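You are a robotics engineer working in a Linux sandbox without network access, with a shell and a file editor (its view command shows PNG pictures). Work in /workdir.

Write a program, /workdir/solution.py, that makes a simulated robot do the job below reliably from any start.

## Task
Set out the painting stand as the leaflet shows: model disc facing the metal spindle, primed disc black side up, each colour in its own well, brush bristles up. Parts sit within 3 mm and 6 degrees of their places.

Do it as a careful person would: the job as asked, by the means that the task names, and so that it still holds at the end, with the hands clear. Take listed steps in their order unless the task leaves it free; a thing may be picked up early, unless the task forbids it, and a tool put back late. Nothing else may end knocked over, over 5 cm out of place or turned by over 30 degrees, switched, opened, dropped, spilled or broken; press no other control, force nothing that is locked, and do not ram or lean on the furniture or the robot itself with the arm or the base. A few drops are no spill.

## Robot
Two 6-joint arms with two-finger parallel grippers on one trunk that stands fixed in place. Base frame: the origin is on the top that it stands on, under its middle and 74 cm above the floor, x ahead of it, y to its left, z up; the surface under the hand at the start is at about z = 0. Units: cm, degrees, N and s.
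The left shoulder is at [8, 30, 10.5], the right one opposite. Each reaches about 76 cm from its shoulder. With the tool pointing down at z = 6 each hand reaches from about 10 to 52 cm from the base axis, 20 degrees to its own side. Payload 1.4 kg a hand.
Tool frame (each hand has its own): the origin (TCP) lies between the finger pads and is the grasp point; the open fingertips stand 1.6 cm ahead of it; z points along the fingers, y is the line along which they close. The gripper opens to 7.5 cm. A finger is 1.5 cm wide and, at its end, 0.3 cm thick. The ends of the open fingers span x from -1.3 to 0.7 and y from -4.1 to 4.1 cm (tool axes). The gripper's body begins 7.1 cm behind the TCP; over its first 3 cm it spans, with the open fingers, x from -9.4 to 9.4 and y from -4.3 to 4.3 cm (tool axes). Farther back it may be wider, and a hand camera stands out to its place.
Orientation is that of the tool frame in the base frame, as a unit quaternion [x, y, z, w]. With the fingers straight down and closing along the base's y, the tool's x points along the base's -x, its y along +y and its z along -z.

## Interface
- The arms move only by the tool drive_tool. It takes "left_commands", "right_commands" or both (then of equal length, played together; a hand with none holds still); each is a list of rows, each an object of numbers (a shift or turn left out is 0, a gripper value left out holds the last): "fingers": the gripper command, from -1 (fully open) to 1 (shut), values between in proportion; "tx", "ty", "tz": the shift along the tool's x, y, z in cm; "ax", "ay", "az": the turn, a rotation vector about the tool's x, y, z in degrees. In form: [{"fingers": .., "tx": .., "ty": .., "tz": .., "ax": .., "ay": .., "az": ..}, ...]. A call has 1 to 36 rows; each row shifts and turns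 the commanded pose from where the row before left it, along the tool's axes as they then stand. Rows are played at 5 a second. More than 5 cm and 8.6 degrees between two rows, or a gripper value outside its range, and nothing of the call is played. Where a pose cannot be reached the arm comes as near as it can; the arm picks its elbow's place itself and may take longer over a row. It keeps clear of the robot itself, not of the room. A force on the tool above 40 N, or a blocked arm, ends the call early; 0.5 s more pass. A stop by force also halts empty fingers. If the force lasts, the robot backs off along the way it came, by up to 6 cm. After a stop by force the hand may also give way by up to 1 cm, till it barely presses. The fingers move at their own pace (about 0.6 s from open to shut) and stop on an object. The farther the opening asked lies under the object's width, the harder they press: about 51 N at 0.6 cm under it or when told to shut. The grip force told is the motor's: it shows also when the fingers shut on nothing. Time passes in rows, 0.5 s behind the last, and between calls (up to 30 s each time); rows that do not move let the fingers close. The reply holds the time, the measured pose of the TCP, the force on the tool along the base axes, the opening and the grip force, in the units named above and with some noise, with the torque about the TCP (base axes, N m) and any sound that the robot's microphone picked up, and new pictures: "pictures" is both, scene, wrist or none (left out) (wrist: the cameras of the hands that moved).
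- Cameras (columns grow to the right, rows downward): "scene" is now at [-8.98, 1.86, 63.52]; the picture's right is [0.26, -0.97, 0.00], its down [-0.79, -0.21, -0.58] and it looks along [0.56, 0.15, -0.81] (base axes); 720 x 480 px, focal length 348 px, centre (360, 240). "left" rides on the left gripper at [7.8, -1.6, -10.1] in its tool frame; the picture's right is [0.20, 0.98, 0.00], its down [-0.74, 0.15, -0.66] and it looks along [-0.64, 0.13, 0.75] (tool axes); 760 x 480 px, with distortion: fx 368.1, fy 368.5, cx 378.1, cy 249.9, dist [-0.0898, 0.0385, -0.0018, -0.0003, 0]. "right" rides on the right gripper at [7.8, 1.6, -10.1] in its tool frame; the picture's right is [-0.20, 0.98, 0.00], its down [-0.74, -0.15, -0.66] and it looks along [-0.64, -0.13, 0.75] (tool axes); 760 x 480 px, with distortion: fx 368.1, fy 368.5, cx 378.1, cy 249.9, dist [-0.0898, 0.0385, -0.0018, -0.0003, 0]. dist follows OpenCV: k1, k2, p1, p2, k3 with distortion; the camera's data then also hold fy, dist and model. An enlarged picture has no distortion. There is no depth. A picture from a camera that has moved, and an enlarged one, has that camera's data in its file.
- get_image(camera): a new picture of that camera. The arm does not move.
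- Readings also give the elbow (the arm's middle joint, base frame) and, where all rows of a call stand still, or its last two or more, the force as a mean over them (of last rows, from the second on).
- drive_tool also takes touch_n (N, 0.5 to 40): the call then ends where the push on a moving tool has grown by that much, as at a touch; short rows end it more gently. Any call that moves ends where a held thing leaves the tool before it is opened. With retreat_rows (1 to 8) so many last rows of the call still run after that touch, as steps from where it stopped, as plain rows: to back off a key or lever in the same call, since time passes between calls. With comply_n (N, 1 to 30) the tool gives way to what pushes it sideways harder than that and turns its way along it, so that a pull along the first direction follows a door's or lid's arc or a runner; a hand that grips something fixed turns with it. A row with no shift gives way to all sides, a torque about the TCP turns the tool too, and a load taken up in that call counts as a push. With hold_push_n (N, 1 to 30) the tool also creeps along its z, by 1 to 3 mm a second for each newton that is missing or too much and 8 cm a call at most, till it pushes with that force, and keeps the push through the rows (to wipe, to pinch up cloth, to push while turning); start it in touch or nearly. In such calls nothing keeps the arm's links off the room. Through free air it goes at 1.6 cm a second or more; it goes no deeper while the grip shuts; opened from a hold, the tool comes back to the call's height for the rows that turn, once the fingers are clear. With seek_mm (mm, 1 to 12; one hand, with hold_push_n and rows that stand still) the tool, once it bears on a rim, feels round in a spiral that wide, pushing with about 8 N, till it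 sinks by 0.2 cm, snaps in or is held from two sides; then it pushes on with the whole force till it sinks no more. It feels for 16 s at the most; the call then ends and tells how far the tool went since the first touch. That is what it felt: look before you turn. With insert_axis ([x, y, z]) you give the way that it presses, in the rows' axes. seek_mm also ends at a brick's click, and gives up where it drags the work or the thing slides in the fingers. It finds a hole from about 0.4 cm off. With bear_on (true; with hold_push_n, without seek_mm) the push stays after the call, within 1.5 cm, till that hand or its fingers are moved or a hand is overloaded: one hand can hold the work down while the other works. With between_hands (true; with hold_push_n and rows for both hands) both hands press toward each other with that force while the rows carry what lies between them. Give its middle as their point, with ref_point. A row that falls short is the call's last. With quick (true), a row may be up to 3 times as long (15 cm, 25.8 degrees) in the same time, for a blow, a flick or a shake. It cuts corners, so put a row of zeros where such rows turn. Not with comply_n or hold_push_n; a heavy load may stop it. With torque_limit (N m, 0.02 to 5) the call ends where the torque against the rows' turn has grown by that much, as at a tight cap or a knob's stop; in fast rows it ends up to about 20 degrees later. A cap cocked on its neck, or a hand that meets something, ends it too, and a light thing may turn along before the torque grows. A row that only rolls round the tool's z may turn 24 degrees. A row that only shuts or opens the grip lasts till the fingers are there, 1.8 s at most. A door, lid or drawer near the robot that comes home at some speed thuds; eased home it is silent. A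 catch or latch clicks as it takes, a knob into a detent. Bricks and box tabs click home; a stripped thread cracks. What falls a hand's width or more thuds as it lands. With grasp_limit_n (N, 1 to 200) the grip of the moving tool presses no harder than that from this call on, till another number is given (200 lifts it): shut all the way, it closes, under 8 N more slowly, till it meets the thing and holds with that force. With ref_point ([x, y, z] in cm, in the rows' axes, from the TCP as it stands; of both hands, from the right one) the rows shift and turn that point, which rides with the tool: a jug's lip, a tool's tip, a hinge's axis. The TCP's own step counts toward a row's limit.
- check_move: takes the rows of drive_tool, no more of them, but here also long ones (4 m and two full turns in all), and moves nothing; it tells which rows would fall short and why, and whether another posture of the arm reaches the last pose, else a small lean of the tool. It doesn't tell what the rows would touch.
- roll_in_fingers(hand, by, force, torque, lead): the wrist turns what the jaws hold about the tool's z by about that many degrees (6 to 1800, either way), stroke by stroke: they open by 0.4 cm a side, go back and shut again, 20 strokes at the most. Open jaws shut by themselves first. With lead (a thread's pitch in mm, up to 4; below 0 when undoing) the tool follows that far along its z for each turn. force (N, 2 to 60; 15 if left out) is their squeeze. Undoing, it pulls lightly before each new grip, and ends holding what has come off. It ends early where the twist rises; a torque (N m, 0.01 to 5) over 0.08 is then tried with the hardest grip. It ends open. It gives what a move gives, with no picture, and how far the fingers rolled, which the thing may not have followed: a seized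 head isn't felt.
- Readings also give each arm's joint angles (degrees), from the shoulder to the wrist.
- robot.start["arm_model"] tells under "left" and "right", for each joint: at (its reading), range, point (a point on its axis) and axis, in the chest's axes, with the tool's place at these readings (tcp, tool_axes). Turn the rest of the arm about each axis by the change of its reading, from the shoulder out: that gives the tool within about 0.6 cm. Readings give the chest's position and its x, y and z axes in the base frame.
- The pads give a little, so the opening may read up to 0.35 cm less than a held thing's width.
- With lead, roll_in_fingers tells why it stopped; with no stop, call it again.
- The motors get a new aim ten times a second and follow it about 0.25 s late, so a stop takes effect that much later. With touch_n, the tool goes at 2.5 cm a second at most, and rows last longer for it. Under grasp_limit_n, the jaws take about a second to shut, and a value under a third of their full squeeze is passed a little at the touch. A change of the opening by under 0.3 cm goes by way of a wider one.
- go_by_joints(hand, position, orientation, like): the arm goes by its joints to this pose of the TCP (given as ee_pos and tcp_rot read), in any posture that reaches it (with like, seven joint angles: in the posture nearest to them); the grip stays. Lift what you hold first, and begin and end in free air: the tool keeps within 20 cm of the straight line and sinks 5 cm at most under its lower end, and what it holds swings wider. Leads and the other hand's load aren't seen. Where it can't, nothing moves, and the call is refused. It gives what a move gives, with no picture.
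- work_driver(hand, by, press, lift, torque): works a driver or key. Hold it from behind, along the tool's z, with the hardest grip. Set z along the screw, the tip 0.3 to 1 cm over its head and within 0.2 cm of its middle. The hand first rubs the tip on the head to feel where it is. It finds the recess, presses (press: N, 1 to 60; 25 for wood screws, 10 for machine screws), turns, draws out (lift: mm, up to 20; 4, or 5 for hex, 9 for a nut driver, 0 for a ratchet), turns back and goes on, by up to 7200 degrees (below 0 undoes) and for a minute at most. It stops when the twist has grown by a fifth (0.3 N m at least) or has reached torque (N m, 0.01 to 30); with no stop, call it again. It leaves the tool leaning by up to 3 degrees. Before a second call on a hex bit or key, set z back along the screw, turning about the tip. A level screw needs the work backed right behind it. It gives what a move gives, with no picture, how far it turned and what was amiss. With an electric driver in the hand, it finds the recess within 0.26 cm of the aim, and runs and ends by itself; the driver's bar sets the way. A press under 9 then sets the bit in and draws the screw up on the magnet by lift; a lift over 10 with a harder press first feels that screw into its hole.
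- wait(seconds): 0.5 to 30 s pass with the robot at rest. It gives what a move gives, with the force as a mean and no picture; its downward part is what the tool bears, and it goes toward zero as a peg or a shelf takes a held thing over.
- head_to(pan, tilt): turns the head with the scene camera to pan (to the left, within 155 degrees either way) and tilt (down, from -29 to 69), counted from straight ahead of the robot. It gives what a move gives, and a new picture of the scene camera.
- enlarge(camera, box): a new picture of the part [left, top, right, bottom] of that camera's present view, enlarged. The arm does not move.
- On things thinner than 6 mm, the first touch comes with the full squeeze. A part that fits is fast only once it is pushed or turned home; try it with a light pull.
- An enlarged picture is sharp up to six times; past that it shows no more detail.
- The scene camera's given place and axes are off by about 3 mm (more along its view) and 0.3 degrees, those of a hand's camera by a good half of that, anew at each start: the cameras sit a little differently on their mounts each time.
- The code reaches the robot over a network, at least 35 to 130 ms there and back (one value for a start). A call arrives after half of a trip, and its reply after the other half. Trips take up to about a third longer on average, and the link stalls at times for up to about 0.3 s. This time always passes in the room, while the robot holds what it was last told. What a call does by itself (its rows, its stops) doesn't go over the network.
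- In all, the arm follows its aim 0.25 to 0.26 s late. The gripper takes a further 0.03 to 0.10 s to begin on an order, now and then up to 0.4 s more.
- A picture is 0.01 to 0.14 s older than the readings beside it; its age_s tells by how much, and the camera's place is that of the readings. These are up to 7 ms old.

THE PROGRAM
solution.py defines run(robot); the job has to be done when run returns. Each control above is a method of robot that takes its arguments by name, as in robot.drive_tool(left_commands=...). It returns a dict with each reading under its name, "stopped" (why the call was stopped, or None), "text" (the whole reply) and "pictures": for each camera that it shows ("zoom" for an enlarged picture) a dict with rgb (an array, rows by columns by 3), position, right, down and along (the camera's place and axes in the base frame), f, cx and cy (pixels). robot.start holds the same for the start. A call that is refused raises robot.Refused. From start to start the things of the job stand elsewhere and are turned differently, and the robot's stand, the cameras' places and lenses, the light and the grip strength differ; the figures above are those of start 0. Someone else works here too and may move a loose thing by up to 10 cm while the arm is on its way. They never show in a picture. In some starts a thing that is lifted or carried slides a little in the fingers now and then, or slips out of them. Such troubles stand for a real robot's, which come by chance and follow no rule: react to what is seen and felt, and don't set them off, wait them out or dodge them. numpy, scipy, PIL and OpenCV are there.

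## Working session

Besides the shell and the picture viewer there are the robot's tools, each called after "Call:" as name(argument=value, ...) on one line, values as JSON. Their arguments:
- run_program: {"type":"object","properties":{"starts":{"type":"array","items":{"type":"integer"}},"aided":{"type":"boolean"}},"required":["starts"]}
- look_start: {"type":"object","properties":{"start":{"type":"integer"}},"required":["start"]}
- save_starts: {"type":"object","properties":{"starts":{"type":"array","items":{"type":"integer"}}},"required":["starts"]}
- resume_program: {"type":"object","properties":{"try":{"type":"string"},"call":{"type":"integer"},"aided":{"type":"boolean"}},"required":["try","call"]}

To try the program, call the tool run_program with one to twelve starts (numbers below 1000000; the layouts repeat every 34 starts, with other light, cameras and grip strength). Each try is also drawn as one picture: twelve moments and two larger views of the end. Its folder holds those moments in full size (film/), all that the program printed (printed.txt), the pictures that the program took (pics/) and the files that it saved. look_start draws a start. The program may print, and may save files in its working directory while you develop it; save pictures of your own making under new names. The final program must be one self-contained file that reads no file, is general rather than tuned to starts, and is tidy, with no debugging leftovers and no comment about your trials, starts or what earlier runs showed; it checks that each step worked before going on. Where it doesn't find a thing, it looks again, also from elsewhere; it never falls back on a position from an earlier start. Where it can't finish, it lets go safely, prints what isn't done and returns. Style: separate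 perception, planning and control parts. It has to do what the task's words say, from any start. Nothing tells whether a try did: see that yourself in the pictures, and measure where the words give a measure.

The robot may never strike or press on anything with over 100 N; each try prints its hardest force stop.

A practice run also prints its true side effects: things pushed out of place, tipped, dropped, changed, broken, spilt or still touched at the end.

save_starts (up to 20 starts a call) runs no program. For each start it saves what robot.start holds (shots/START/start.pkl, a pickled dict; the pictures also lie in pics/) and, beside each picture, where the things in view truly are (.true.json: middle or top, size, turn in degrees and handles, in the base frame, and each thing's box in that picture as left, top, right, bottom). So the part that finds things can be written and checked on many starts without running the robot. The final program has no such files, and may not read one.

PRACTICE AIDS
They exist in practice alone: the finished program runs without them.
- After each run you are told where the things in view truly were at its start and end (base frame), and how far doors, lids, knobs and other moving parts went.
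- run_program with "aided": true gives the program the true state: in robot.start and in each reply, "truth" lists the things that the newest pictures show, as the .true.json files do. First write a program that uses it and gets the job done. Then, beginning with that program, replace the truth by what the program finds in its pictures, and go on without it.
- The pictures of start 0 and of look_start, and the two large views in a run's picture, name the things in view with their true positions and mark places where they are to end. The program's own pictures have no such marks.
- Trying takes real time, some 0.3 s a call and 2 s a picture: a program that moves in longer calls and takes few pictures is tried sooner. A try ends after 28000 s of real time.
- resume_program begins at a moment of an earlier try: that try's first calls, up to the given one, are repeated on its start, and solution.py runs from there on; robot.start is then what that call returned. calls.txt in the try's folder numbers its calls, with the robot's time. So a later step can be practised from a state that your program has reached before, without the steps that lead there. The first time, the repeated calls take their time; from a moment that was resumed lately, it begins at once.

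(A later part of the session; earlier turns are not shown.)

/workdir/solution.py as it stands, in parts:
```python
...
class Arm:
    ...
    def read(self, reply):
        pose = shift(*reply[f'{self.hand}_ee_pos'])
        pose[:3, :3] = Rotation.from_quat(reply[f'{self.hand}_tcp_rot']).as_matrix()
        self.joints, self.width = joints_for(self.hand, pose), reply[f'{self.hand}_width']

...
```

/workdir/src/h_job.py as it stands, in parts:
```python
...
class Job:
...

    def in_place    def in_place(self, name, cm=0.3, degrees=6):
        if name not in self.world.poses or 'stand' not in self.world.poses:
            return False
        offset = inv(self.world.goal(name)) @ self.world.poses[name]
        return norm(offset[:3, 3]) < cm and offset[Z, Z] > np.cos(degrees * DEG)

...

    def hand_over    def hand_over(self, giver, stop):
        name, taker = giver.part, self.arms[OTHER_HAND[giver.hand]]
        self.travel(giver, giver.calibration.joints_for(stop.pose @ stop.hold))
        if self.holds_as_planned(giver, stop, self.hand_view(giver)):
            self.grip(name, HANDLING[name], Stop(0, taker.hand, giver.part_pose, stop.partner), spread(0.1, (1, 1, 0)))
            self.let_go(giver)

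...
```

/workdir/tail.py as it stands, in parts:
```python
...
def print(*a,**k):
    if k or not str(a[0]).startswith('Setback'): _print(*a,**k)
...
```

Call:
run_program(starts=[204,220,211,206,208,212,213,214,215,216], aided=true)

```text
start 204: the program crashed; ended at 0 s after 0 calls; force stops 0; side effects: none; picture: runs/023_start204/film.png
truly, at the start (base frame, cm): painting stand middle [32.0, 15.7, 4.9], turned -90.0 degrees; model flower disc middle [34.9, 41.9, 7.0], turned -85.0 degrees; primed black disc middle [27.9, 41.3, 7.0], turned -85.0 degrees; white paint jar middle [11.5, -5.1, 2.3], turned 61.0 degrees; blue paint jar middle [12.9, -12.9, 2.3], turned -81.0 degrees; green paint jar middle [14.0, 19.3, 2.3], turned -57.0 degrees; violet paint jar middle [25.6, -27.2, 2.8], turned -17.0 degrees; red paint jar middle [41.6, -21.5, 3.2], turned 92.0 degrees; yellow paint jar middle [37.9, -27.8, 2.8], turned 107.0 degrees; blue flat brush middle [40.6, -12.0, 9.9], turned -92.0 degrees; twin disc holder middle [31.1, 41.6, 1.6], turned -85.0 degrees; painting stand leaflet middle [58.8, 27.5, 13.3], turned -95.0 degrees; paint jar board middle [32.7, -15.3, 1.8], turned -92.0 degrees; brush box middle [27.0, -62.3, 1.0], turned 1.0 degrees
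truly, at the end (base frame, cm): painting stand middle [32.0, 15.7, 4.9], turned -90.0 degrees; model flower disc middle [34.9, 41.9, 7.0], turned -85.0 degrees; primed black disc middle [27.9, 41.3, 7.0], turned -85.0 degrees; white paint jar middle [11.5, -5.1, 2.3], turned 61.0 degrees; blue paint jar middle [12.9, -12.9, 2.3], turned -81.0 degrees; green paint jar middle [14.0, 19.3, 2.3], turned -57.0 degrees; violet paint jar middle [25.6, -27.2, 2.8], turned -17.0 degrees; red paint jar middle [41.6, -21.5, 3.2], turned 92.0 degrees; yellow paint jar middle [37.9, -27.8, 2.8], turned 107.0 degrees; blue flat brush middle [40.6, -12.0, 9.9], turned -92.0 degrees; twin disc holder middle [31.1, 41.6, 1.6], turned -85.0 degrees; painting stand leaflet middle [58.8, 27.5, 13.3], turned -95.0 degrees; paint jar board middle [32.7, -15.3, 1.8], turned -92.0 degrees; brush box middle [27.0, -62.3, 1.0], turned 1.0 degrees
Traceback (most recent call last):
  File "solution.py", line 1747
    def stand_is_there    def stand_is_there(self):
                          ^^^
SyntaxError: expected '('

start 220: the program crashed; ended at 0 s after 0 calls; force stops 0; side effects: none; picture: runs/023_start220/film.png
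truly, at the start (base frame, cm): painting stand middle [27.3, 15.9, 4.9], turned 177.0 degrees; model flower disc middle [33.8, 38.4, 7.0], turned -95.0 degrees; primed black disc middle [26.9, 39.0, 7.0], turned -95.0 degrees; white paint jar middle [52.5, -21.4, 2.3], turned -130.0 degrees; blue paint jar middle [25.0, -17.5, 3.2], turned 9.0 degrees; green paint jar middle [9.3, -7.0, 2.3], turned -33.0 degrees; violet paint jar middle [41.7, -32.1, 2.0], turned 1.0 degrees; red paint jar middle [29.7, -30.9, 2.3], turned 2.0 degrees; yellow paint jar middle [15.4, -22.5, 2.3], turned 124.0 degrees; blue flat brush middle [40.4, -12.9, 9.9], turned -90.0 degrees; twin disc holder middle [30.1, 38.7, 1.6], turned -95.0 degrees; paint jar board middle [32.6, -16.5, 1.8], turned -90.0 degrees; painting stand leaflet middle [57.7, 14.7, 13.3], turned -89.0 degrees
truly, at the end (base frame, cm): painting stand middle [27.3, 15.9, 4.9], turned 177.0 degrees; model flower disc middle [33.8, 38.4, 7.0], turned -95.0 degrees; primed black disc middle [26.9, 39.0, 7.0], turned -95.0 degrees; white paint jar middle [52.5, -21.4, 2.3], turned -130.0 degrees; blue paint jar middle [25.0, -17.5, 3.2], turned 9.0 degrees; green paint jar middle [9.3, -7.0, 2.3], turned -33.0 degrees; violet paint jar middle [41.7, -32.1, 2.0], turned 1.0 degrees; red paint jar middle [29.7, -30.9, 2.3], turned 2.0 degrees; yellow paint jar middle [15.4, -22.5, 2.3], turned 124.0 degrees; blue flat brush middle [40.4, -12.9, 9.9], turned -90.0 degrees; twin disc holder middle [30.1, 38.7, 1.6], turned -95.0 degrees; paint jar board middle [32.6, -16.5, 1.8], turned -90.0 degrees; painting stand leaflet middle [57.7, 14.7, 13.3], turned -89.0 degrees
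Traceback (most recent call last):
  File "solution.py", line 1747
    def stand_is_there    def stand_is_there(self):
                          ^^^
SyntaxError: expected '('

start 211: the program crashed; ended at 0 s after 0 calls; force stops 0; side effects: none; picture: runs/023_start211/film.png
truly, at the start (base frame, cm): painting stand middle [32.3, 14.0, 4.9], turned -90.0 degrees; model flower disc middle [34.3, 39.4, 7.0], turned -93.0 degrees; primed black disc middle [27.3, 39.8, 7.0], turned -93.0 degrees; white paint jar middle [17.5, -9.7, 2.3], turned 46.0 degrees; blue paint jar middle [42.1, -6.9, 3.2], turned -128.0 degrees; green paint jar middle [12.6, 5.9, 2.3], turned 143.0 degrees; violet paint jar middle [14.0, -21.0, 2.3], turned 34.0 degrees; red paint jar middle [40.4, -31.5, 2.0], turned 3.0 degrees; yellow paint jar middle [32.2, -14.6, 3.2], turned -116.0 degrees; blue flat brush middle [40.4, -12.9, 9.9], turned -90.0 degrees; twin disc holder middle [30.6, 39.6, 1.6], turned -93.0 degrees; paint jar board middle [32.6, -16.5, 1.8], turned -90.0 degrees; painting stand leaflet middle [59.8, 15.0, 13.3], turned -95.0 degrees; brush box middle [27.0, -62.3, 1.0], turned 1.0 degrees
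truly, at the end (base frame, cm): painting stand middle [32.3, 14.0, 4.9], turned -90.0 degrees; model flower disc middle [34.3, 39.4, 7.0], turned -93.0 degrees; primed black disc middle [27.3, 39.8, 7.0], turned -93.0 degrees; white paint jar middle [17.5, -9.7, 2.3], turned 46.0 degrees; blue paint jar middle [42.1, -6.9, 3.2], turned -128.0 degrees; green paint jar middle [12.6, 5.9, 2.3], turned 143.0 degrees; violet paint jar middle [14.0, -21.0, 2.3], turned 34.0 degrees; red paint jar middle [40.4, -31.5, 2.0], turned 3.0 degrees; yellow paint jar middle [32.2, -14.6, 3.2], turned -116.0 degrees; blue flat brush middle [40.4, -12.9, 9.9], turned -90.0 degrees; twin disc holder middle [30.6, 39.6, 1.6], turned -93.0 degrees; paint jar board middle [32.6, -16.5, 1.8], turned -90.0 degrees; painting stand leaflet middle [59.8, 15.0, 13.3], turned -95.0 degrees; brush box middle [27.0, -62.3, 1.0], turned 1.0 degrees
Traceback (most recent call last):
  File "solution.py", line 1747
    def stand_is_there    def stand_is_there(self):
                          ^^^
SyntaxError: expected '('

start 206: the program crashed; ended at 0 s after 0 calls; force stops 0; side effects: none; picture: runs/023_start206/film.png
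truly, at the start (base frame, cm): painting stand middle [31.7, 15.9, 4.9], turned -86.0 degrees; model flower disc middle [34.2, 43.7, 7.0], turned -92.0 degrees; primed black disc middle [27.2, 44.0, 7.0], turned -92.0 degrees; white paint jar middle [15.6, -23.0, 2.3], turned 138.0 degrees; blue paint jar middle [45.8, -32.2, 2.3], turned 82.0 degrees; green paint jar middle [14.4, -3.0, 2.3], turned -66.0 degrees; violet paint jar middle [16.5, -13.9, 2.3], turned 176.0 degrees; red paint jar middle [57.6, -13.1, 2.3], turned -48.0 degrees; yellow paint jar middle [22.9, -29.5, 2.3], turned 80.0 degrees; blue flat brush middle [40.7, -10.0, 9.9], turned -89.0 degrees; painting stand leaflet middle [59.5, 26.4, 13.3], turned -95.0 degrees; twin disc holder middle [30.4, 43.9, 1.6], turned -92.0 degrees; paint jar board middle [33.0, -13.7, 1.8], turned -89.0 degrees; brush box middle [27.0, -62.3, 1.0], turned 1.0 degrees
truly, at the end (base frame, cm): painting stand middle [31.7, 15.9, 4.9], turned -86.0 degrees; model flower disc middle [34.2, 43.7, 7.0], turned -92.0 degrees; primed black disc middle [27.2, 44.0, 7.0], turned -92.0 degrees; white paint jar middle [15.6, -23.0, 2.3], turned 138.0 degrees; blue paint jar middle [45.8, -32.2, 2.3], turned 82.0 degrees; green paint jar middle [14.4, -3.0, 2.3], turned -66.0 degrees; violet paint jar middle [16.5, -13.9, 2.3], turned 176.0 degrees; red paint jar middle [57.6, -13.1, 2.3], turned -48.0 degrees; yellow paint jar middle [22.9, -29.5, 2.3], turned 80.0 degrees; blue flat brush middle [40.7, -10.0, 9.9], turned -89.0 degrees; painting stand leaflet middle [59.5, 26.4, 13.3], turned -95.0 degrees; twin disc holder middle [30.4, 43.9, 1.6], turned -92.0 degrees; paint jar board middle [33.0, -13.7, 1.8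], turned -89.0 degrees; brush box middle [27.0, -62.3, 1.0], turned 1.0 degrees
Traceback (most recent call last):
  File "solution.py", line 1747
    def stand_is_there    def stand_is_there(self):
                          ^^^
SyntaxError: expected '('

start 208: the program crashed; ended at 0 s after 0 calls; force stops 0; side effects: none; picture: runs/023_start208/film.png
truly, at the start (base frame, cm): painting stand middle [31.9, 20.8, 4.9], turned -83.0 degrees; model flower disc middle [34.8, 46.3, 7.0], turned -91.0 degrees; primed black disc middle [27.8, 46.4, 7.0], turned -91.0 degrees; white paint jar middle [11.2, 3.1, 2.3], turned 69.0 degrees; blue paint jar middle [14.2, -3.9, 2.3], turned -97.0 degrees; green paint jar middle [26.4, -9.3, 3.2], turned 66.0 degrees; violet paint jar middle [38.5, -19.6, 3.2], turned 107.0 degrees; red paint jar middle [17.2, -26.3, 2.3], turned 42.0 degrees; yellow paint jar middle [59.2, -4.5, 2.3], turned -20.0 degrees; blue flat brush middle [40.4, -7.9, 9.9], turned -90.0 degrees; painting stand leaflet middle [59.0, 25.8, 13.3], turned -93.0 degrees; twin disc holder middle [31.1, 46.4, 1.6], turned -91.0 degrees; paint jar board middle [32.6, -11.5, 1.8], turned -90.0 degrees; brush box middle [27.0, -57.3, 1.0], turned 1.0 degrees; red tub middle [24.6, -64.7, 1.8], turned -87.0 degrees
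truly, at the end (base frame, cm): painting stand middle [31.9, 20.8, 4.9], turned -83.0 degrees; model flower disc middle [34.8, 46.3, 7.0], turned -91.0 degrees; primed black disc middle [27.8, 46.4, 7.0], turned -91.0 degrees; white paint jar middle [11.2, 3.1, 2.3], turned 69.0 degrees; blue paint jar middle [14.2, -3.9, 2.3], turned -97.0 degrees; green paint jar middle [26.4, -9.3, 3.2], turned 66.0 degrees; violet paint jar middle [38.5, -19.6, 3.2], turned 107.0 degrees; red paint jar middle [17.2, -26.3, 2.3], turned 42.0 degrees; yellow paint jar middle [59.2, -4.5, 2.3], turned -20.0 degrees; blue flat brush middle [40.4, -7.9, 9.9], turned -90.0 degrees; painting stand leaflet middle [59.0, 25.8, 13.3], turned -93.0 degrees; twin disc holder middle [31.1, 46.4, 1.6], turned -91.0 degrees; paint jar board middle [32.6, -11.5, 1.8], turned -90.0 degrees; brush box middle [27.0, -57.3, 1.0], turned 1.0 degrees; red tub middle [24.6, -64.7, 1.8], turned -87.0 degrees
Traceback (most recent call last):
  File "solution.py", line 1747
    def stand_is_there    def stand_is_there(self):
                          ^^^
SyntaxError: expected '('

start 212: the program crashed; ended at 0 s after 0 calls; force stops 0; side effects: none; picture: runs/023_start212/film.png
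truly, at the start (base frame, cm): painting stand middle [32.3, 14.0, 4.9], turned -90.0 degrees; model flower disc middle [33.9, 43.7, 7.0], turned -86.0 degrees; primed black disc middle [26.9, 43.3, 7.0], turned -86.0 degrees; white paint jar middle [15.0, -5.3, 2.3], turned 76.0 degrees; blue paint jar middle [15.9, -23.0, 2.3], turned 95.0 degrees; green paint jar middle [54.2, -20.6, 2.3], turned -18.0 degrees; violet paint jar middle [39.0, -22.8, 3.2], turned 54.0 degrees; red paint jar middle [14.9, -15.8, 2.3], turned -178.0 degrees; yellow paint jar middle [32.8, -12.9, 3.2], turned -172.0 degrees; blue flat brush middle [40.4, -12.9, 9.9], turned -90.0 degrees; paint jar board middle [32.6, -16.5, 1.8], turned -90.0 degrees; twin disc holder middle [30.2, 43.5, 1.6], turned -86.0 degrees; painting stand leaflet middle [60.9, 12.2, 13.3], turned -90.0 degrees
truly, at the end (base frame, cm): painting stand middle [32.3, 14.0, 4.9], turned -90.0 degrees; model flower disc middle [33.9, 43.7, 7.0], turned -86.0 degrees; primed black disc middle [26.9, 43.3, 7.0], turned -86.0 degrees; white paint jar middle [15.0, -5.3, 2.3], turned 76.0 degrees; blue paint jar middle [15.9, -23.0, 2.3], turned 95.0 degrees; green paint jar middle [54.2, -20.6, 2.3], turned -18.0 degrees; violet paint jar middle [39.0, -22.8, 3.2], turned 54.0 degrees; red paint jar middle [14.9, -15.8, 2.3], turned -178.0 degrees; yellow paint jar middle [32.8, -12.9, 3.2], turned -172.0 degrees; blue flat brush middle [40.4, -12.9, 9.9], turned -90.0 degrees; paint jar board middle [32.6, -16.5, 1.8], turned -90.0 degrees; twin disc holder middle [30.2, 43.5, 1.6], turned -86.0 degrees; painting stand leaflet middle [60.9, 12.2, 13.3], turned -90.0 degrees
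Traceback (most recent call last):
  File "solution.py", line 1747
    def stand_is_there    def stand_is_there(self):
                          ^^^
SyntaxError: expected '('

start 213: the program crashed; ended at 0 s after 0 calls; force stops 0; side effects: none; picture: runs/023_start213/film.png
truly, at the start (base frame, cm): painting stand middle [32.0, 12.6, 4.9], turned -87.0 degrees; model flower disc middle [34.5, 41.2, 7.0], turned -85.0 degrees; primed black disc middle [27.6, 40.6, 7.0], turned -85.0 degrees; white paint jar middle [10.1, -10.3, 2.3], turned -71.0 degrees; blue paint jar middle [39.8, -34.1, 2.3], turned -91.0 degrees; green paint jar middle [32.7, -19.7, 3.2], turned -173.0 degrees; violet paint jar middle [45.1, -18.9, 2.7], turned -99.0 degrees; red paint jar middle [15.9, 7.7, 2.3], turned -155.0 degrees; yellow paint jar middle [16.3, -0.8, 2.3], turned -7.0 degrees; blue flat brush middle [40.4, -12.9, 9.9], turned -90.0 degrees; twin disc holder middle [30.8, 40.9, 1.6], turned -85.0 degrees; paint jar board middle [32.6, -16.5, 1.8], turned -90.0 degrees; painting stand leaflet middle [58.7, 12.8, 13.3], turned -97.0 degrees; brush box middle [27.0, -62.3, 1.0], turned 1.0 degrees; red tub middle [24.6, -69.7, 1.8], turned -87.0 degrees
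truly, at the end (base frame, cm): painting stand middle [32.0, 12.6, 4.9], turned -87.0 degrees; model flower disc middle [34.5, 41.2, 7.0], turned -85.0 degrees; primed black disc middle [27.6, 40.6, 7.0], turned -85.0 degrees; white paint jar middle [10.1, -10.3, 2.3], turned -71.0 degrees; blue paint jar middle [39.8, -34.1, 2.3], turned -91.0 degrees; green paint jar middle [32.7, -19.7, 3.2], turned -173.0 degrees; violet paint jar middle [45.1, -18.9, 2.7], turned -99.0 degrees; red paint jar middle [15.9, 7.7, 2.3], turned -155.0 degrees; yellow paint jar middle [16.3, -0.8, 2.3], turned -7.0 degrees; blue flat brush middle [40.4, -12.9, 9.9], turned -90.0 degrees; twin disc holder middle [30.8, 40.9, 1.6], turned -85.0 degrees; paint jar board middle [32.6, -16.5, 1.8], turned -90.0 degrees; painting stand leaflet middle [58.7, 12.8, 13.3], turned -97.0 degrees; brush box middle [27.0, -62.3, 1.0], turned 1.0 degrees; red tub middle [24.6, -69.7, 1.8], turned -87.0 degrees
Traceback (most recent call last):
  File "solution.py", line 1747
    def stand_is_there    def stand_is_there(self):
                          ^^^
SyntaxError: expected '('

start 214: the program crashed; ended at 0 s after 0 calls; force stops 0; side effects: none; picture: runs/023_start214/film.png
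truly, at the start (base frame, cm): painting stand middle [32.6, 14.3, 4.9], turned -89.0 degrees; model flower disc middle [34.4, 38.8, 7.0], turned -88.0 degrees; primed black disc middle [27.4, 38.6, 7.0], turned -88.0 degrees; white paint jar middle [16.8, -26.3, 2.3], turned -6.0 degrees; blue paint jar middle [31.8, -11.8, 3.2], turned 80.0 degrees; green paint jar middle [18.6, 4.7, 2.3], turned 88.0 degrees; violet paint jar middle [37.2, -20.8, 3.2], turned -34.0 degrees; red paint jar middle [11.2, -9.6, 2.3], turned 75.0 degrees; yellow paint jar middle [59.0, -15.7, 2.3], turned -169.0 degrees; blue flat brush middle [40.4, -12.9, 9.9], turned -90.0 degrees; twin disc holder middle [30.6, 38.7, 1.6], turned -88.0 degrees; paint jar board middle [32.6, -16.5, 1.8], turned -90.0 degrees; painting stand leaflet middle [57.3, 21.4, 13.3], turned -82.0 degrees; brush box middle [27.0, -62.3, 1.0], turned 1.0 degrees; red tub middle [24.6, -69.7, 1.8], turned -87.0 degrees
truly, at the end (base frame, cm): painting stand middle [32.6, 14.3, 4.9], turned -89.0 degrees; model flower disc middle [34.4, 38.8, 7.0], turned -88.0 degrees; primed black disc middle [27.4, 38.6, 7.0], turned -88.0 degrees; white paint jar middle [16.8, -26.3, 2.3], turned -6.0 degrees; blue paint jar middle [31.8, -11.8, 3.2], turned 80.0 degrees; green paint jar middle [18.6, 4.7, 2.3], turned 88.0 degrees; violet paint jar middle [37.2, -20.8, 3.2], turned -34.0 degrees; red paint jar middle [11.2, -9.6, 2.3], turned 75.0 degrees; yellow paint jar middle [59.0, -15.7, 2.3], turned -169.0 degrees; blue flat brush middle [40.4, -12.9, 9.9], turned -90.0 degrees; twin disc holder middle [30.6, 38.7, 1.6], turned -88.0 degrees; paint jar board middle [32.6, -16.5, 1.8], turned -90.0 degrees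; painting stand leaflet middle [57.3, 21.4, 13.3], turned -82.0 degrees; brush box middle [27.0, -62.3, 1.0], turned 1.0 degrees; red tub middle [24.6, -69.7, 1.8], turned -87.0 degrees
Traceback (most recent call last):
  File "solution.py", line 1747
    def stand_is_there    def stand_is_there(self):
                          ^^^
SyntaxError: expected '('

start 215: the program crashed; ended at 0 s after 0 calls; force stops 0; side effects: none; picture: runs/023_start215/film.png
truly, at the start (base frame, cm): painting stand middle [25.5, 19.4, 4.9], turned -89.0 degrees; model flower disc middle [35.2, 44.5, 7.0], turned -111.0 degrees; white paint jar middle [14.9, -3.2, 2.3], turned 36.0 degrees; blue paint jar middle [6.8, -14.8, 2.3], turned -11.0 degrees; green paint jar middle [21.5, -26.5, 2.3], turned -64.0 degrees; violet paint jar middle [39.3, -12.4, 3.2], turned 65.0 degrees; red paint jar middle [17.3, -14.9, 2.3], turned 157.0 degrees; yellow paint jar middle [31.3, -17.0, 3.2], turned 71.0 degrees; blue flat brush middle [40.4, -7.9, 9.9], turned -90.0 degrees; twin disc holder middle [31.7, 45.8, 1.6], turned -111.0 degrees; painting stand leaflet middle [58.6, 20.2, 13.3], turned -87.0 degrees; paint jar board middle [32.6, -11.5, 1.8], turned -90.0 degrees; brush box middle [27.0, -57.3, 1.0], turned 1.0 degrees; red tub middle [24.6, -64.7, 1.8], turned -87.0 degrees
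truly, at the end (base frame, cm): painting stand middle [25.5, 19.4, 4.9], turned -89.0 degrees; model flower disc middle [35.2, 44.5, 7.0], turned -111.0 degrees; white paint jar middle [14.9, -3.2, 2.3], turned 36.0 degrees; blue paint jar middle [6.8, -14.8, 2.3], turned -11.0 degrees; green paint jar middle [21.5, -26.5, 2.3], turned -64.0 degrees; violet paint jar middle [39.3, -12.4, 3.2], turned 65.0 degrees; red paint jar middle [17.3, -14.9, 2.3], turned 157.0 degrees; yellow paint jar middle [31.3, -17.0, 3.2], turned 71.0 degrees; blue flat brush middle [40.4, -7.9, 9.9], turned -90.0 degrees; twin disc holder middle [31.7, 45.8, 1.6], turned -111.0 degrees; painting stand leaflet middle [58.6, 20.2, 13.3], turned -87.0 degrees; paint jar board middle [32.6, -11.5, 1.8], turned -90.0 degrees; brush box middle [27.0, -57.3, 1.0], turned 1.0 degrees; red tub middle [24.6, -64.7, 1.8], turned -87.0 degrees
Traceback (most recent call last):
  File "solution.py", line 1747
    def stand_is_there    def stand_is_there(self):
                          ^^^
SyntaxError: expected '('

start 216: the program crashed; ended at 0 s after 0 calls; force stops 0; side effects: none; picture: runs/023_start216/film.png
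truly, at the start (base frame, cm): painting stand middle [26.0, 9.8, 4.9], turned -83.0 degrees; model flower disc middle [30.2, 37.4, 7.0], turned -98.0 degrees; primed black disc middle [23.3, 38.4, 7.0], turned -98.0 degrees; white paint jar middle [34.9, -26.2, 3.2], turned 125.0 degrees; blue paint jar middle [42.5, -38.7, 2.3], turned -177.0 degrees; green paint jar middle [53.3, -15.4, 2.3], turned -24.0 degrees; violet paint jar middle [34.8, -13.1, 3.2], turned 0.0 degrees; red paint jar middle [20.9, -38.0, 2.3], turned -3.0 degrees; yellow paint jar middle [6.4, -12.8, 2.3], turned -15.0 degrees; blue flat brush middle [35.4, -17.9, 9.9], turned -90.0 degrees; painting stand leaflet middle [51.2, 16.2, 13.3], turned -92.0 degrees; twin disc holder middle [26.5, 38.0, 1.6], turned -98.0 degrees; paint jar board middle [27.6, -21.5, 1.8], turned -90.0 degrees; brush box middle [22.0, -67.3, 1.0], turned 1.0 degrees
truly, at the end (base frame, cm): painting stand middle [26.0, 9.8, 4.9], turned -83.0 degrees; model flower disc middle [30.2, 37.4, 7.0], turned -98.0 degrees; primed black disc middle [23.3, 38.4, 7.0], turned -98.0 degrees; white paint jar middle [34.9, -26.2, 3.2], turned 125.0 degrees; blue paint jar middle [42.5, -38.7, 2.3], turned -177.0 degrees; green paint jar middle [53.3, -15.4, 2.3], turned -24.0 degrees; violet paint jar middle [34.8, -13.1, 3.2], turned 0.0 degrees; red paint jar middle [20.9, -38.0, 2.3], turned -3.0 degrees; yellow paint jar middle [6.4, -12.8, 2.3], turned -15.0 degrees; blue flat brush middle [35.4, -17.9, 9.9], turned -90.0 degrees; painting stand leaflet middle [51.2, 16.2, 13.3], turned -92.0 degrees; twin disc holder middle [26.5, 38.0, 1.6], turned -98.0 degrees; paint jar board middle [27.6, -21.5, 1.8],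 turned -90.0 degrees; brush box middle [22.0, -67.3, 1.0], turned 1.0 degrees
Traceback (most recent call last):
  File "solution.py", line 1747
    def stand_is_there    def stand_is_there(self):
                          ^^^
SyntaxError: expected '('
```

```bash
cd /workdir && sed -i 's/^    def stand_is_there    def stand_is_there/    def stand_is_there/; s/^    def in_place    def in_place/    def in_place/; s/^    def hand_over    def hand_over/    def hand_over/' src/h_job.py && python3 build.py tail.py && python3 -c "import ast;ast.parse(open('solution.py').read());print('ok')" && python3 -c "import lib; print([m for m in vars(lib.Job) if m[0]!='_'])" && awk 'length>120' src/*.py | head; diff src_v6/h_job.py src/h_job.py | grep '^>' | head -70
```

```text
ok
['space', 'router', 'travel', 'park', 'look_around', 'look_past_arms', 'look_by_hand', 'hand_view', 'take_bearings', 'calibrate', 'stand_has_left', 'stand_is_there', 'measure_hold', 'holds_as_planned', 'in_place', 'seated', 'grip', 'let_go', 'pick_up', 'lift', 'hand_over', 'put_down', 'thread', 'touch_down', 'straighten', 'carry_on', 'lay_aside', 'prepare', 'step_toward_place', 'bring', 'tidy_up', 'set_out', 'clear_hands']
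> CALIBRATION_VIEWS, STEPS_PER_PART, ROUNDS, STRAIGHTENINGS = 7, 24, 3, 10
>         """Learns the arm's errors from its views of the stand. These count only if the stand stays put meanwhile."""
>         for _ in range(ROUNDS):
>             stand, arm.calibration = self.world.poses['stand'], Calibration(arm.hand, arm.calibration.given_mount)
>             postures = lookouts(self.space(arm), stand, 3.5)[:80]
>             while len(postures) and len(arm.calibration.sightings) < CALIBRATION_VIEWS:
>                 best = most_telling(arm.calibration, postures)
>                 with suppress(Setback):
>                     self.travel(arm, postures[best], 3)
>                     if not self.take_bearings(arm, self.hand_view(arm)) and self.stand_has_left(stand):
>                         break
>                 postures = np.delete(postures, best, 0)
>             if not self.stand_has_left(stand) and len(arm.calibration.sightings) == CALIBRATION_VIEWS:
>                 return
>         raise DeadEnd(f'the {arm.hand} hand does not see the stand')
> 
>     def stand_has_left(self, pose):
>         if not self.look_around(['stand']):
>             raise DeadEnd('the stand is nowhere to be seen')
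>         return not close(pose, self.world.poses['stand'], 0.2, 0.7)
>         """Finds how the part sits in the fingers, with the head's camera and the hand's. Tells whether it shows."""
>         return score > 0
> 
>     def holds_as_planned(self, arm, stop, hand_view):
>         """A disc is too thin to tell by the opening, so it has to show in the fingers."""
>         if not self.measure_hold(arm, hand_view) and SHAPES[arm.part] is DISC:
>             self.lay_aside(arm)
>             raise Setback('the disc does not show in the fingers')
>         return close(inv(arm.hold), inv(stop.hold), 0.5, 4)
>         """Lifts the part until it is seen clear of where it was, or else puts it back."""
>         for _ in range(2):
>             aims = shift(z=np.linspace(arm.handling.lift, arm.handling.rise, 4)) @ pose @ arm.hold
>             postures = arm.joints_for(aims)
>             free = np.isfinite(strain(postures)) & (self.space(arm).slack(postures) > 0)
>             with suppress(Balk):
>                 arm.glide(aims[free.argmax() if free.any() else -1])
>             self.measure_hold(arm, self.hand_view(arm))
>             if (arm.part_pose - pose)[Z, 3] > arm.handling.rise - 0.8:
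>                 return
>         self.avoid.append(tool)
>         self.touch_down(arm, pose)
>         raise Setback(f'the {arm.hand} hand cannot rise from there')
>         if self.holds_as_planned(giver, stop, self.hand_view(giver)):
>         if self.holds_as_planned(arm, stop, view):
```

Call:
run_program(starts=[204,220,211,206,208,212,213,214,215,216], aided=true)

```text
start 204: the program ran to its end; ended at 596 s after 366 calls; force stops 0; side effects: none; picture: runs/024_start204/film.png
truly, at the start (base frame, cm): painting stand middle [32.0, 15.7, 4.9], turned -90.0 degrees; model flower disc middle [34.9, 41.9, 7.0], turned -85.0 degrees; primed black disc middle [27.9, 41.3, 7.0], turned -85.0 degrees; white paint jar middle [11.5, -5.1, 2.3], turned 61.0 degrees; blue paint jar middle [12.9, -12.9, 2.3], turned -81.0 degrees; green paint jar middle [14.0, 19.3, 2.3], turned -57.0 degrees; violet paint jar middle [25.6, -27.2, 2.8], turned -17.0 degrees; red paint jar middle [41.6, -21.5, 3.2], turned 92.0 degrees; yellow paint jar middle [37.9, -27.8, 2.8], turned 107.0 degrees; blue flat brush middle [40.6, -12.0, 9.9], turned -92.0 degrees; twin disc holder middle [31.1, 41.6, 1.6], turned -85.0 degrees; painting stand leaflet middle [58.8, 27.5, 13.3], turned -95.0 degrees; paint jar board middle [32.7, -15.3, 1.8], turned -92.0 degrees; brush box middle [27.0, -62.3, 1.0], turned 1.0 degrees
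truly, at the end (base frame, cm): painting stand middle [32.0, 15.7, 4.9], turned -90.0 degrees; model flower disc middle [39.6, 24.3, 6.9], turned -90.0 degrees; primed black disc middle [29.3, 23.5, 8.6], turned -60.0 degrees; white paint jar middle [38.5, 10.0, 3.7], turned 147.0 degrees; blue paint jar middle [38.5, 3.3, 3.7], turned -16.0 degrees; green paint jar middle [32.1, 9.9, 3.7], turned -87.0 degrees; violet paint jar middle [32.1, 3.4, 3.7], turned 172.0 degrees; red paint jar middle [25.7, 9.9, 3.7], turned 117.0 degrees; yellow paint jar middle [25.6, 3.4, 3.7], turned -64.0 degrees; blue flat brush middle [36.5, 15.4, 9.4], turned -90.0 degrees; painting stand leaflet middle [58.8, 27.5, 13.3], turned -95.0 degrees; twin disc holder middle [31.1, 41.6, 1.6], turned -85.0 degrees; paint jar board middle [32.7, -15.3, 1.8], turned -92.0 degrees
The stand is set out.

start 220: the program ran to its end; ended at 615 s after 357 calls; force stops 0; side effects: none; picture: runs/024_start220/film.png
truly, at the start (base frame, cm): painting stand middle [27.3, 15.9, 4.9], turned 177.0 degrees; model flower disc middle [33.8, 38.4, 7.0], turned -95.0 degrees; primed black disc middle [26.9, 39.0, 7.0], turned -95.0 degrees; white paint jar middle [52.5, -21.4, 2.3], turned -130.0 degrees; blue paint jar middle [25.0, -17.5, 3.2], turned 9.0 degrees; green paint jar middle [9.3, -7.0, 2.3], turned -33.0 degrees; violet paint jar middle [41.7, -32.1, 2.0], turned 1.0 degrees; red paint jar middle [29.7, -30.9, 2.3], turned 2.0 degrees; yellow paint jar middle [15.4, -22.5, 2.3], turned 124.0 degrees; blue flat brush middle [40.4, -12.9, 9.9], turned -90.0 degrees; twin disc holder middle [30.1, 38.7, 1.6], turned -95.0 degrees; paint jar board middle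 [32.6, -16.5, 1.8], turned -90.0 degrees; painting stand leaflet middle [57.7, 14.7, 13.3], turned -89.0 degrees
truly, at the end (base frame, cm): painting stand middle [27.3, 15.9, 4.9], turned 177.0 degrees; model flower disc middle [35.1, 8.1, 6.9], turned 177.0 degrees; primed black disc middle [35.2, 18.2, 8.6], turned 60.0 degrees; white paint jar middle [21.1, 9.8, 3.7], turned -68.0 degrees; blue paint jar middle [14.4, 10.3, 3.7], turned 46.0 degrees; green paint jar middle [21.5, 16.3, 3.7], turned -111.0 degrees; violet paint jar middle [14.8, 16.5, 3.7], turned -136.0 degrees; red paint jar middle [21.9, 22.5, 3.7], turned 4.0 degrees; yellow paint jar middle [15.3, 23.1, 3.7], turned 91.0 degrees; blue flat brush middle [26.7, 11.4, 9.4], turned 177.0 degrees; painting stand leaflet middle [57.7, 14.7, 13.3], turned -89.0 degrees; twin disc holder middle [30.1, 38.7, 1.6], turned -95.0 degrees; paint jar board middle [32.6, -16.5, 1.8], turned -90.0 degrees
The stand is set out.

start 211: the program ran to its end; ended at 599 s after 373 calls; force stops 0; side effects: none; picture: runs/024_start211/film.png
truly, at the start (base frame, cm): painting stand middle [32.3, 14.0, 4.9], turned -90.0 degrees; model flower disc middle [34.3, 39.4, 7.0], turned -93.0 degrees; primed black disc middle [27.3, 39.8, 7.0], turned -93.0 degrees; white paint jar middle [17.5, -9.7, 2.3], turned 46.0 degrees; blue paint jar middle [42.1, -6.9, 3.2], turned -128.0 degrees; green paint jar middle [12.6, 5.9, 2.3], turned 143.0 degrees; violet paint jar middle [14.0, -21.0, 2.3], turned 34.0 degrees; red paint jar middle [40.4, -31.5, 2.0], turned 3.0 degrees; yellow paint jar middle [32.2, -14.6, 3.2], turned -116.0 degrees; blue flat brush middle [40.4, -12.9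, 9.9], turned -90.0 degrees; twin disc holder middle [30.6, 39.6, 1.6], turned -93.0 degrees; paint jar board middle [32.6, -16.5, 1.8], turned -90.0 degrees; painting stand leaflet middle [59.8, 15.0, 13.3], turned -95.0 degrees; brush box middle [27.0, -62.3, 1.0], turned 1.0 degrees
truly, at the end (base frame, cm): painting stand middle [32.3, 14.0, 4.9], turned -90.0 degrees; model flower disc middle [39.8, 22.4, 6.9], turned -90.0 degrees; primed black disc middle [29.6, 21.8, 8.6], turned -46.0 degrees; white paint jar middle [38.8, 8.2, 3.7], turned 81.0 degrees; blue paint jar middle [38.7, 1.7, 3.7], turned -128.0 degrees; green paint jar middle [32.4, 8.2, 3.7], turned 52.0 degrees; violet paint jar middle [32.3, 1.7, 3.7], turned 3.0 degrees; red paint jar middle [25.9, 8.2, 3.7], turned -174.0 degrees; yellow paint jar middle [25.9, 1.6, 3.7], turned 109.0 degrees; blue flat brush middle [36.8, 13.6, 9.4], turned -90.0 degrees; twin disc holder middle [30.6, 39.6, 1.6], turned -94.0 degrees; painting stand leaflet middle [59.8, 15.0, 13.3], turned -95.0 degrees; paint jar board middle [32.6, -16.5, 1.8], turned -90.0 degrees
The stand is set out.

start 206: the program ran to its end; ended at 544 s after 339 calls; force stops 0; side effects: none; picture: runs/024_start206/film.png
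truly, at the start (base frame, cm): painting stand middle [31.7, 15.9, 4.9], turned -86.0 degrees; model flower disc middle [34.2, 43.7, 7.0], turned -92.0 degrees; primed black disc middle [27.2, 44.0, 7.0], turned -92.0 degrees; white paint jar middle [15.6, -23.0, 2.3], turned 138.0 degrees; blue paint jar middle [45.8, -32.2, 2.3], turned 82.0 degrees; green paint jar middle [14.4, -3.0, 2.3], turned -66.0 degrees; violet paint jar middle [16.5, -13.9, 2.3], turned 176.0 degrees; red paint jar middle [57.6, -13.1, 2.3], turned -48.0 degrees; yellow paint jar middle [22.9, -29.5, 2.3], turned 80.0 degrees; blue flat brush middle [40.7, -10.0, 9.9], turned -89.0 degrees; painting stand leaflet middle [59.5, 26.4, 13.3], turned -95.0 degrees; twin disc holder middle [30.4, 43.9, 1.6], turned -92.0 degrees; paint jar board middle [33.0, -13.7, 1.8], turned -89.0 degrees; brush box middle [27.0, -62.3, 1.0], turned 1.0 degrees
truly, at the end (base frame, cm): painting stand middle [31.7, 15.9, 4.9], turned -86.0 degrees; model flower disc middle [38.6, 24.7, 6.9], turned -86.0 degrees; primed black disc middle [28.4, 23.6, 8.6], turned -42.0 degrees; white paint jar middle [38.5, 10.5, 3.7], turned 52.0 degrees; blue paint jar middle [38.9, 3.9, 3.7], turned 131.0 degrees; green paint jar middle [32.2, 10.2, 3.7], turned -12.0 degrees; violet paint jar middle [32.6, 3.5, 3.7], turned -131.0 degrees; red paint jar middle [25.6, 9.7, 3.7], turned -35.0 degrees; yellow paint jar middle [26.2, 3.2, 3.7], turned 83.0 degrees; blue flat brush middle [36.3, 15.8, 9.4], turned -86.0 degrees; painting stand leaflet middle [59.5, 26.4, 13.3], turned -95.0 degrees; twin disc holder middle [30.4, 43.9, 1.6], turned -92.0 degrees
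The stand is set out.

start 208: the program ran to its end; ended at 650 s after 382 calls; force stops 0; side effects: none; picture: runs/024_start208/film.png
truly, at the start (base frame, cm): painting stand middle [31.9, 20.8, 4.9], turned -83.0 degrees; model flower disc middle [34.8, 46.3, 7.0], turned -91.0 degrees; primed black disc middle [27.8, 46.4, 7.0], turned -91.0 degrees; white paint jar middle [11.2, 3.1, 2.3], turned 69.0 degrees; blue paint jar middle [14.2, -3.9, 2.3], turned -97.0 degrees; green paint jar middle [26.4, -9.3, 3.2], turned 66.0 degrees; violet paint jar middle [38.5, -19.6, 3.2], turned 107.0 degrees; red paint jar middle [17.2, -26.3, 2.3], turned 42.0 degrees; yellow paint jar middle [59.2, -4.5, 2.3], turned -20.0 degrees; blue flat brush middle [40.4, -7.9, 9.9], turned -90.0 degrees; painting stand leaflet middle [59.0, 25.8, 13.3], turned -93.0 degrees; twin disc holder middle [31.1, 46.4, 1.6], turned -91.0 degrees; paint jar board middle [32.6, -11.5, 1.8], turned -90.0 degrees; brush box middle [27.0, -57.3, 1.0], turned 1.0 degrees; red tub middle [24.6, -64.7, 1.8], turned -87.0 degrees
truly, at the end (base frame, cm): painting stand middle [31.9, 20.8, 4.9], turned -83.0 degrees; model flower disc middle [38.3, 30.2, 6.9], turned -82.0 degrees; primed black disc middle [28.2, 28.2, 8.6], turned -38.0 degrees; white paint jar middle [39.1, 15.8, 3.7], turned -95.0 degrees; blue paint jar middle [39.8, 9.4, 3.7], turned -54.0 degrees; green paint jar middle [32.6, 15.0, 3.7], turned 99.0 degrees; violet paint jar middle [33.5, 8.6, 3.7], turned 159.0 degrees; red paint jar middle [26.3, 14.3, 3.7], turned -95.0 degrees; yellow paint jar middle [27.2, 7.7, 3.7], turned -2.0 degrees; blue flat brush middle [36.5, 21.0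, 9.4], turned -84.0 degrees; painting stand leaflet middle [59.0, 25.8, 13.3], turned -93.0 degrees; twin disc holder middle [31.1, 46.4, 1.6], turned -91.0 degrees
The stand is set out.

start 212: the program did not end by itself; ended at 476 s after 279 calls; force stops 0; side effects: ps yellow is still touched; picture: runs/024_start212/film.png
truly, at the start (base frame, cm): painting stand middle [32.3, 14.0, 4.9], turned -90.0 degrees; model flower disc middle [33.9, 43.7, 7.0], turned -86.0 degrees; primed black disc middle [26.9, 43.3, 7.0], turned -86.0 degrees; white paint jar middle [15.0, -5.3, 2.3], turned 76.0 degrees; blue paint jar middle [15.9, -23.0, 2.3], turned 95.0 degrees; green paint jar middle [54.2, -20.6, 2.3], turned -18.0 degrees; violet paint jar middle [39.0, -22.8, 3.2], turned 54.0 degrees; red paint jar middle [14.9, -15.8, 2.3], turned -178.0 degrees; yellow paint jar middle [32.8, -12.9, 3.2], turned -172.0 degrees; blue flat brush middle [40.4, -12.9, 9.9], turned -90.0 degrees; paint jar board middle [32.6, -16.5, 1.8], turned -90.0 degrees; twin disc holder middle [30.2, 43.5, 1.6], turned -86.0 degrees; painting stand leaflet middle [60.9, 12.2, 13.3], turned -90.0 degrees
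truly, at the end (base frame, cm): painting stand middle [32.3, 14.0, 4.9], turned -90.0 degrees; model flower disc middle [39.6, 22.3, 6.9], turned -90.0 degrees; primed black disc middle [29.6, 21.8, 8.6], turned -30.0 degrees; white paint jar middle [38.6, 8.2, 3.7], turned 120.0 degrees; blue paint jar middle [38.7, 1.5, 3.7], turned 60.0 degrees; green paint jar middle [32.3, 8.2, 3.7], turned -13.0 degrees; violet paint jar middle [32.3, 1.5, 3.7], turned 64.0 degrees; red paint jar middle [26.0, 8.2, 3.7], turned -128.0 degrees; yellow paint jar middle [26.0, 1.4, 6.1], turned 53.0 degrees; blue flat brush middle [40.4, -12.9, 9.9], turned -90.0 degrees; paint jar board middle [32.6, -16.5, 1.8], turned -90.0 degrees; painting stand leaflet middle [60.9, 12.2, 13.3], turned -90.0 degrees; twin disc holder middle [30.2, 43.5, 1.6], turned -86.0 degrees

start 213: the program ran to its end; ended at 638 s after 393 calls; force stops 0; side effects: none; picture: runs/024_start213/film.png
truly, at the start (base frame, cm): painting stand middle [32.0, 12.6, 4.9], turned -87.0 degrees; model flower disc middle [34.5, 41.2, 7.0], turned -85.0 degrees; primed black disc middle [27.6, 40.6, 7.0], turned -85.0 degrees; white paint jar middle [10.1, -10.3, 2.3], turned -71.0 degrees; blue paint jar middle [39.8, -34.1, 2.3], turned -91.0 degrees; green paint jar middle [32.7, -19.7, 3.2], turned -173.0 degrees; violet paint jar middle [45.1, -18.9, 2.7], turned -99.0 degrees; red paint jar middle [15.9, 7.7, 2.3], turned -155.0 degrees; yellow paint jar middle [16.3, -0.8, 2.3], turned -7.0 degrees; blue flat brush middle [40.4, -12.9, 9.9], turned -90.0 degrees; twin disc holder middle [30.8, 40.9, 1.6], turned -85.0 degrees; paint jar board middle [32.6, -16.5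, 1.8], turned -90.0 degrees; painting stand leaflet middle [58.7, 12.8, 13.3], turned -97.0 degrees; brush box middle [27.0, -62.3, 1.0], turned 1.0 degrees; red tub middle [24.6, -69.7, 1.8], turned -87.0 degrees
truly, at the end (base frame, cm): painting stand middle [32.0, 12.6, 4.9], turned -87.0 degrees; model flower disc middle [39.0, 21.6, 6.9], turned -87.0 degrees; primed black disc middle [28.9, 20.3, 8.6], turned -42.0 degrees; white paint jar middle [38.7, 7.1, 3.7], turned -8.0 degrees; blue paint jar middle [39.0, 0.6, 3.7], turned -23.0 degrees; green paint jar middle [32.2, 6.8, 3.7], turned -134.0 degrees; violet paint jar middle [32.6, 0.2, 3.7], turned -99.0 degrees; red paint jar middle [26.0, 6.5, 3.7], turned -92.0 degrees; yellow paint jar middle [26.3, -0.2, 3.7], turned 41.0 degrees; blue flat brush middle [36.5, 12.4, 9.4], turned -86.0 degrees; twin disc holder middle [30.8, 40.9, 1.6], turned -85.0 degrees; painting stand leaflet middle [58.7, 12.8, 13.3], turned -97.0 degrees; paint jar board middle [32.6, -16.5, 1.8], turned -90.0 degrees
The stand is set out.

start 214: the program ran to its end; ended at 538 s after 325 calls; force stops 0; side effects: none; picture: runs/024_start214/film.png
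truly, at the start (base frame, cm): painting stand middle [32.6, 14.3, 4.9], turned -89.0 degrees; model flower disc middle [34.4, 38.8, 7.0], turned -88.0 degrees; primed black disc middle [27.4, 38.6, 7.0], turned -88.0 degrees; white paint jar middle [16.8, -26.3, 2.3], turned -6.0 degrees; blue paint jar middle [31.8, -11.8, 3.2], turned 80.0 degrees; green paint jar middle [18.6, 4.7, 2.3], turned 88.0 degrees; violet paint jar middle [37.2, -20.8, 3.2], turned -34.0 degrees; red paint jar middle [11.2, -9.6, 2.3], turned 75.0 degrees; yellow paint jar middle [59.0, -15.7, 2.3], turned -169.0 degrees; blue flat brush middle [40.4, -12.9, 9.9], turned -90.0 degrees; twin disc holder middle [30.6, 38.7, 1.6], turned -88.0 degrees; paint jar board middle [32.6, -16.5, 1.8], turned -90.0 degrees; painting stand leaflet middle [57.3, 21.4, 13.3], turned -82.0 degrees; brush box middle [27.0, -62.3, 1.0], turned 1.0 degrees; red tub middle [24.6, -69.7, 1.8], turned -87.0 degrees
truly, at the end (base frame, cm): painting stand middle [32.6, 14.3, 4.9], turned -89.0 degrees; model flower disc middle [39.9, 22.7, 6.9], turned -89.0 degrees; primed black disc middle [29.6, 22.1, 8.6], turned -45.0 degrees; white paint jar middle [39.1, 8.5, 3.7], turned -27.0 degrees; blue paint jar middle [39.1, 1.9, 3.7], turned -105.0 degrees; green paint jar middle [32.7, 8.5, 3.7], turned 78.0 degrees; violet paint jar middle [32.7, 1.9, 3.7], turned 1.0 degrees; red paint jar middle [26.3, 8.4, 3.7], turned 151.0 degrees; yellow paint jar middle [26.3, 1.9, 3.7], turned -150.0 degrees; blue flat brush middle [37.1, 14.0, 9.4], turned -89.0 degrees; painting stand leaflet middle [57.3, 21.4, 13.3], turned -82.0 degrees; twin disc holder middle [30.6, 38.7, 1.6], turned -88.0 degrees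; paint jar board middle [32.6, -16.5, 1.8], turned -90.0 degrees
The stand is set out.

start 215: the program ran to its end; ended at 548 s after 344 calls; force stops 0; side effects: none; picture: runs/024_start215/film.png
truly, at the start (base frame, cm): painting stand middle [25.5, 19.4, 4.9], turned -89.0 degrees; model flower disc middle [35.2, 44.5, 7.0], turned -111.0 degrees; white paint jar middle [14.9, -3.2, 2.3], turned 36.0 degrees; blue paint jar middle [6.8, -14.8, 2.3], turned -11.0 degrees; green paint jar middle [21.5, -26.5, 2.3], turned -64.0 degrees; violet paint jar middle [39.3, -12.4, 3.2], turned 65.0 degrees; red paint jar middle [17.3, -14.9, 2.3], turned 157.0 degrees; yellow paint jar middle [31.3, -17.0, 3.2], turned 71.0 degrees; blue flat brush middle [40.4, -7.9, 9.9], turned -90.0 degrees; twin disc holder middle [31.7, 45.8, 1.6], turned -111.0 degrees; painting stand leaflet middle [58.6, 20.2, 13.3], turned -87.0 degrees; paint jar board middle [32.6, -11.5, 1.8], turned -90.0 degrees; brush box middle [27.0, -57.3, 1.0], turned 1.0 degrees; red tub middle [24.6, -64.7, 1.8], turned -87.0 degrees
truly, at the end (base frame, cm): painting stand middle [25.5, 19.4, 4.9], turned -89.0 degrees; model flower disc middle [32.8, 27.9, 6.9], turned -89.0 degrees; primed black disc middle [22.6, 27.1, 8.6], turned -43.0 degrees; white paint jar middle [32.0, 13.7, 3.7], turned 77.0 degrees; blue paint jar middle [32.0, 7.1, 3.7], turned 23.0 degrees; green paint jar middle [25.5, 13.6, 3.7], turned -168.0 degrees; violet paint jar middle [25.6, 7.0, 3.7], turned 55.0 degrees; red paint jar middle [19.2, 13.6, 3.7], turned -162.0 degrees; yellow paint jar middle [19.2, 6.9, 3.7], turned 116.0 degrees; blue flat brush middle [29.9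, 19.0, 9.4], turned -90.0 degrees; painting stand leaflet middle [58.6, 20.2, 13.3], turned -87.0 degrees; twin disc holder middle [31.7, 45.8, 1.6], turned -111.0 degrees
The stand is set out.

start 216: the program ran to its end; ended at 531 s after 326 calls; force stops 0; side effects: none; picture: runs/024_start216/film.png
truly, at the start (base frame, cm): painting stand middle [26.0, 9.8, 4.9], turned -83.0 degrees; model flower disc middle [30.2, 37.4, 7.0], turned -98.0 degrees; primed black disc middle [23.3, 38.4, 7.0], turned -98.0 degrees; white paint jar middle [34.9, -26.2, 3.2], turned 125.0 degrees; blue paint jar middle [42.5, -38.7, 2.3], turned -177.0 degrees; green paint jar middle [53.3, -15.4, 2.3], turned -24.0 degrees; violet paint jar middle [34.8, -13.1, 3.2], turned 0.0 degrees; red paint jar middle [20.9, -38.0, 2.3], turned -3.0 degrees; yellow paint jar middle [6.4, -12.8, 2.3], turned -15.0 degrees; blue flat brush middle [35.4, -17.9, 9.9], turned -90.0 degrees; painting stand leaflet middle [51.2, 16.2, 13.3], turned -92.0 degrees; twin disc holder middle [26.5, 38.0, 1.6], turned -98.0 degrees; paint jar board middle [27.6, -21.5, 1.8], turned -90.0 degrees; brush box middle [22.0, -67.3, 1.0], turned 1.0 degrees
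truly, at the end (base frame, cm): painting stand middle [27.6, 7.3, 4.9], turned -83.0 degrees; model flower disc middle [34.2, 16.5, 6.9], turned -83.0 degrees; primed black disc middle [24.0, 14.7, 8.6], turned -99.0 degrees; white paint jar middle [34.6, 2.3, 3.7], turned -61.0 degrees; blue paint jar middle [35.4, -4.3, 3.7], turned -95.0 degrees; green paint jar middle [28.2, 1.6, 3.7], turned 27.0 degrees; violet paint jar middle [29.0, -5.0, 3.7], turned -83.0 degrees; red paint jar middle [21.8, 0.8, 3.7], turned -172.0 degrees; yellow paint jar middle [22.7, -5.8, 3.7], turned -23.0 degrees; blue flat brush middle [32.1, 7.4, 9.4], turned -83.0 degrees; painting stand leaflet middle [51.2, 16.2, 13.3], turned -92.0 degrees; paint jar board middle [27.6, -21.5, 1.8], turned -90.0 degrees; twin disc holder middle [26.7, 38.0, 1.6], turned -98.0 degrees
The stand is set out.
```

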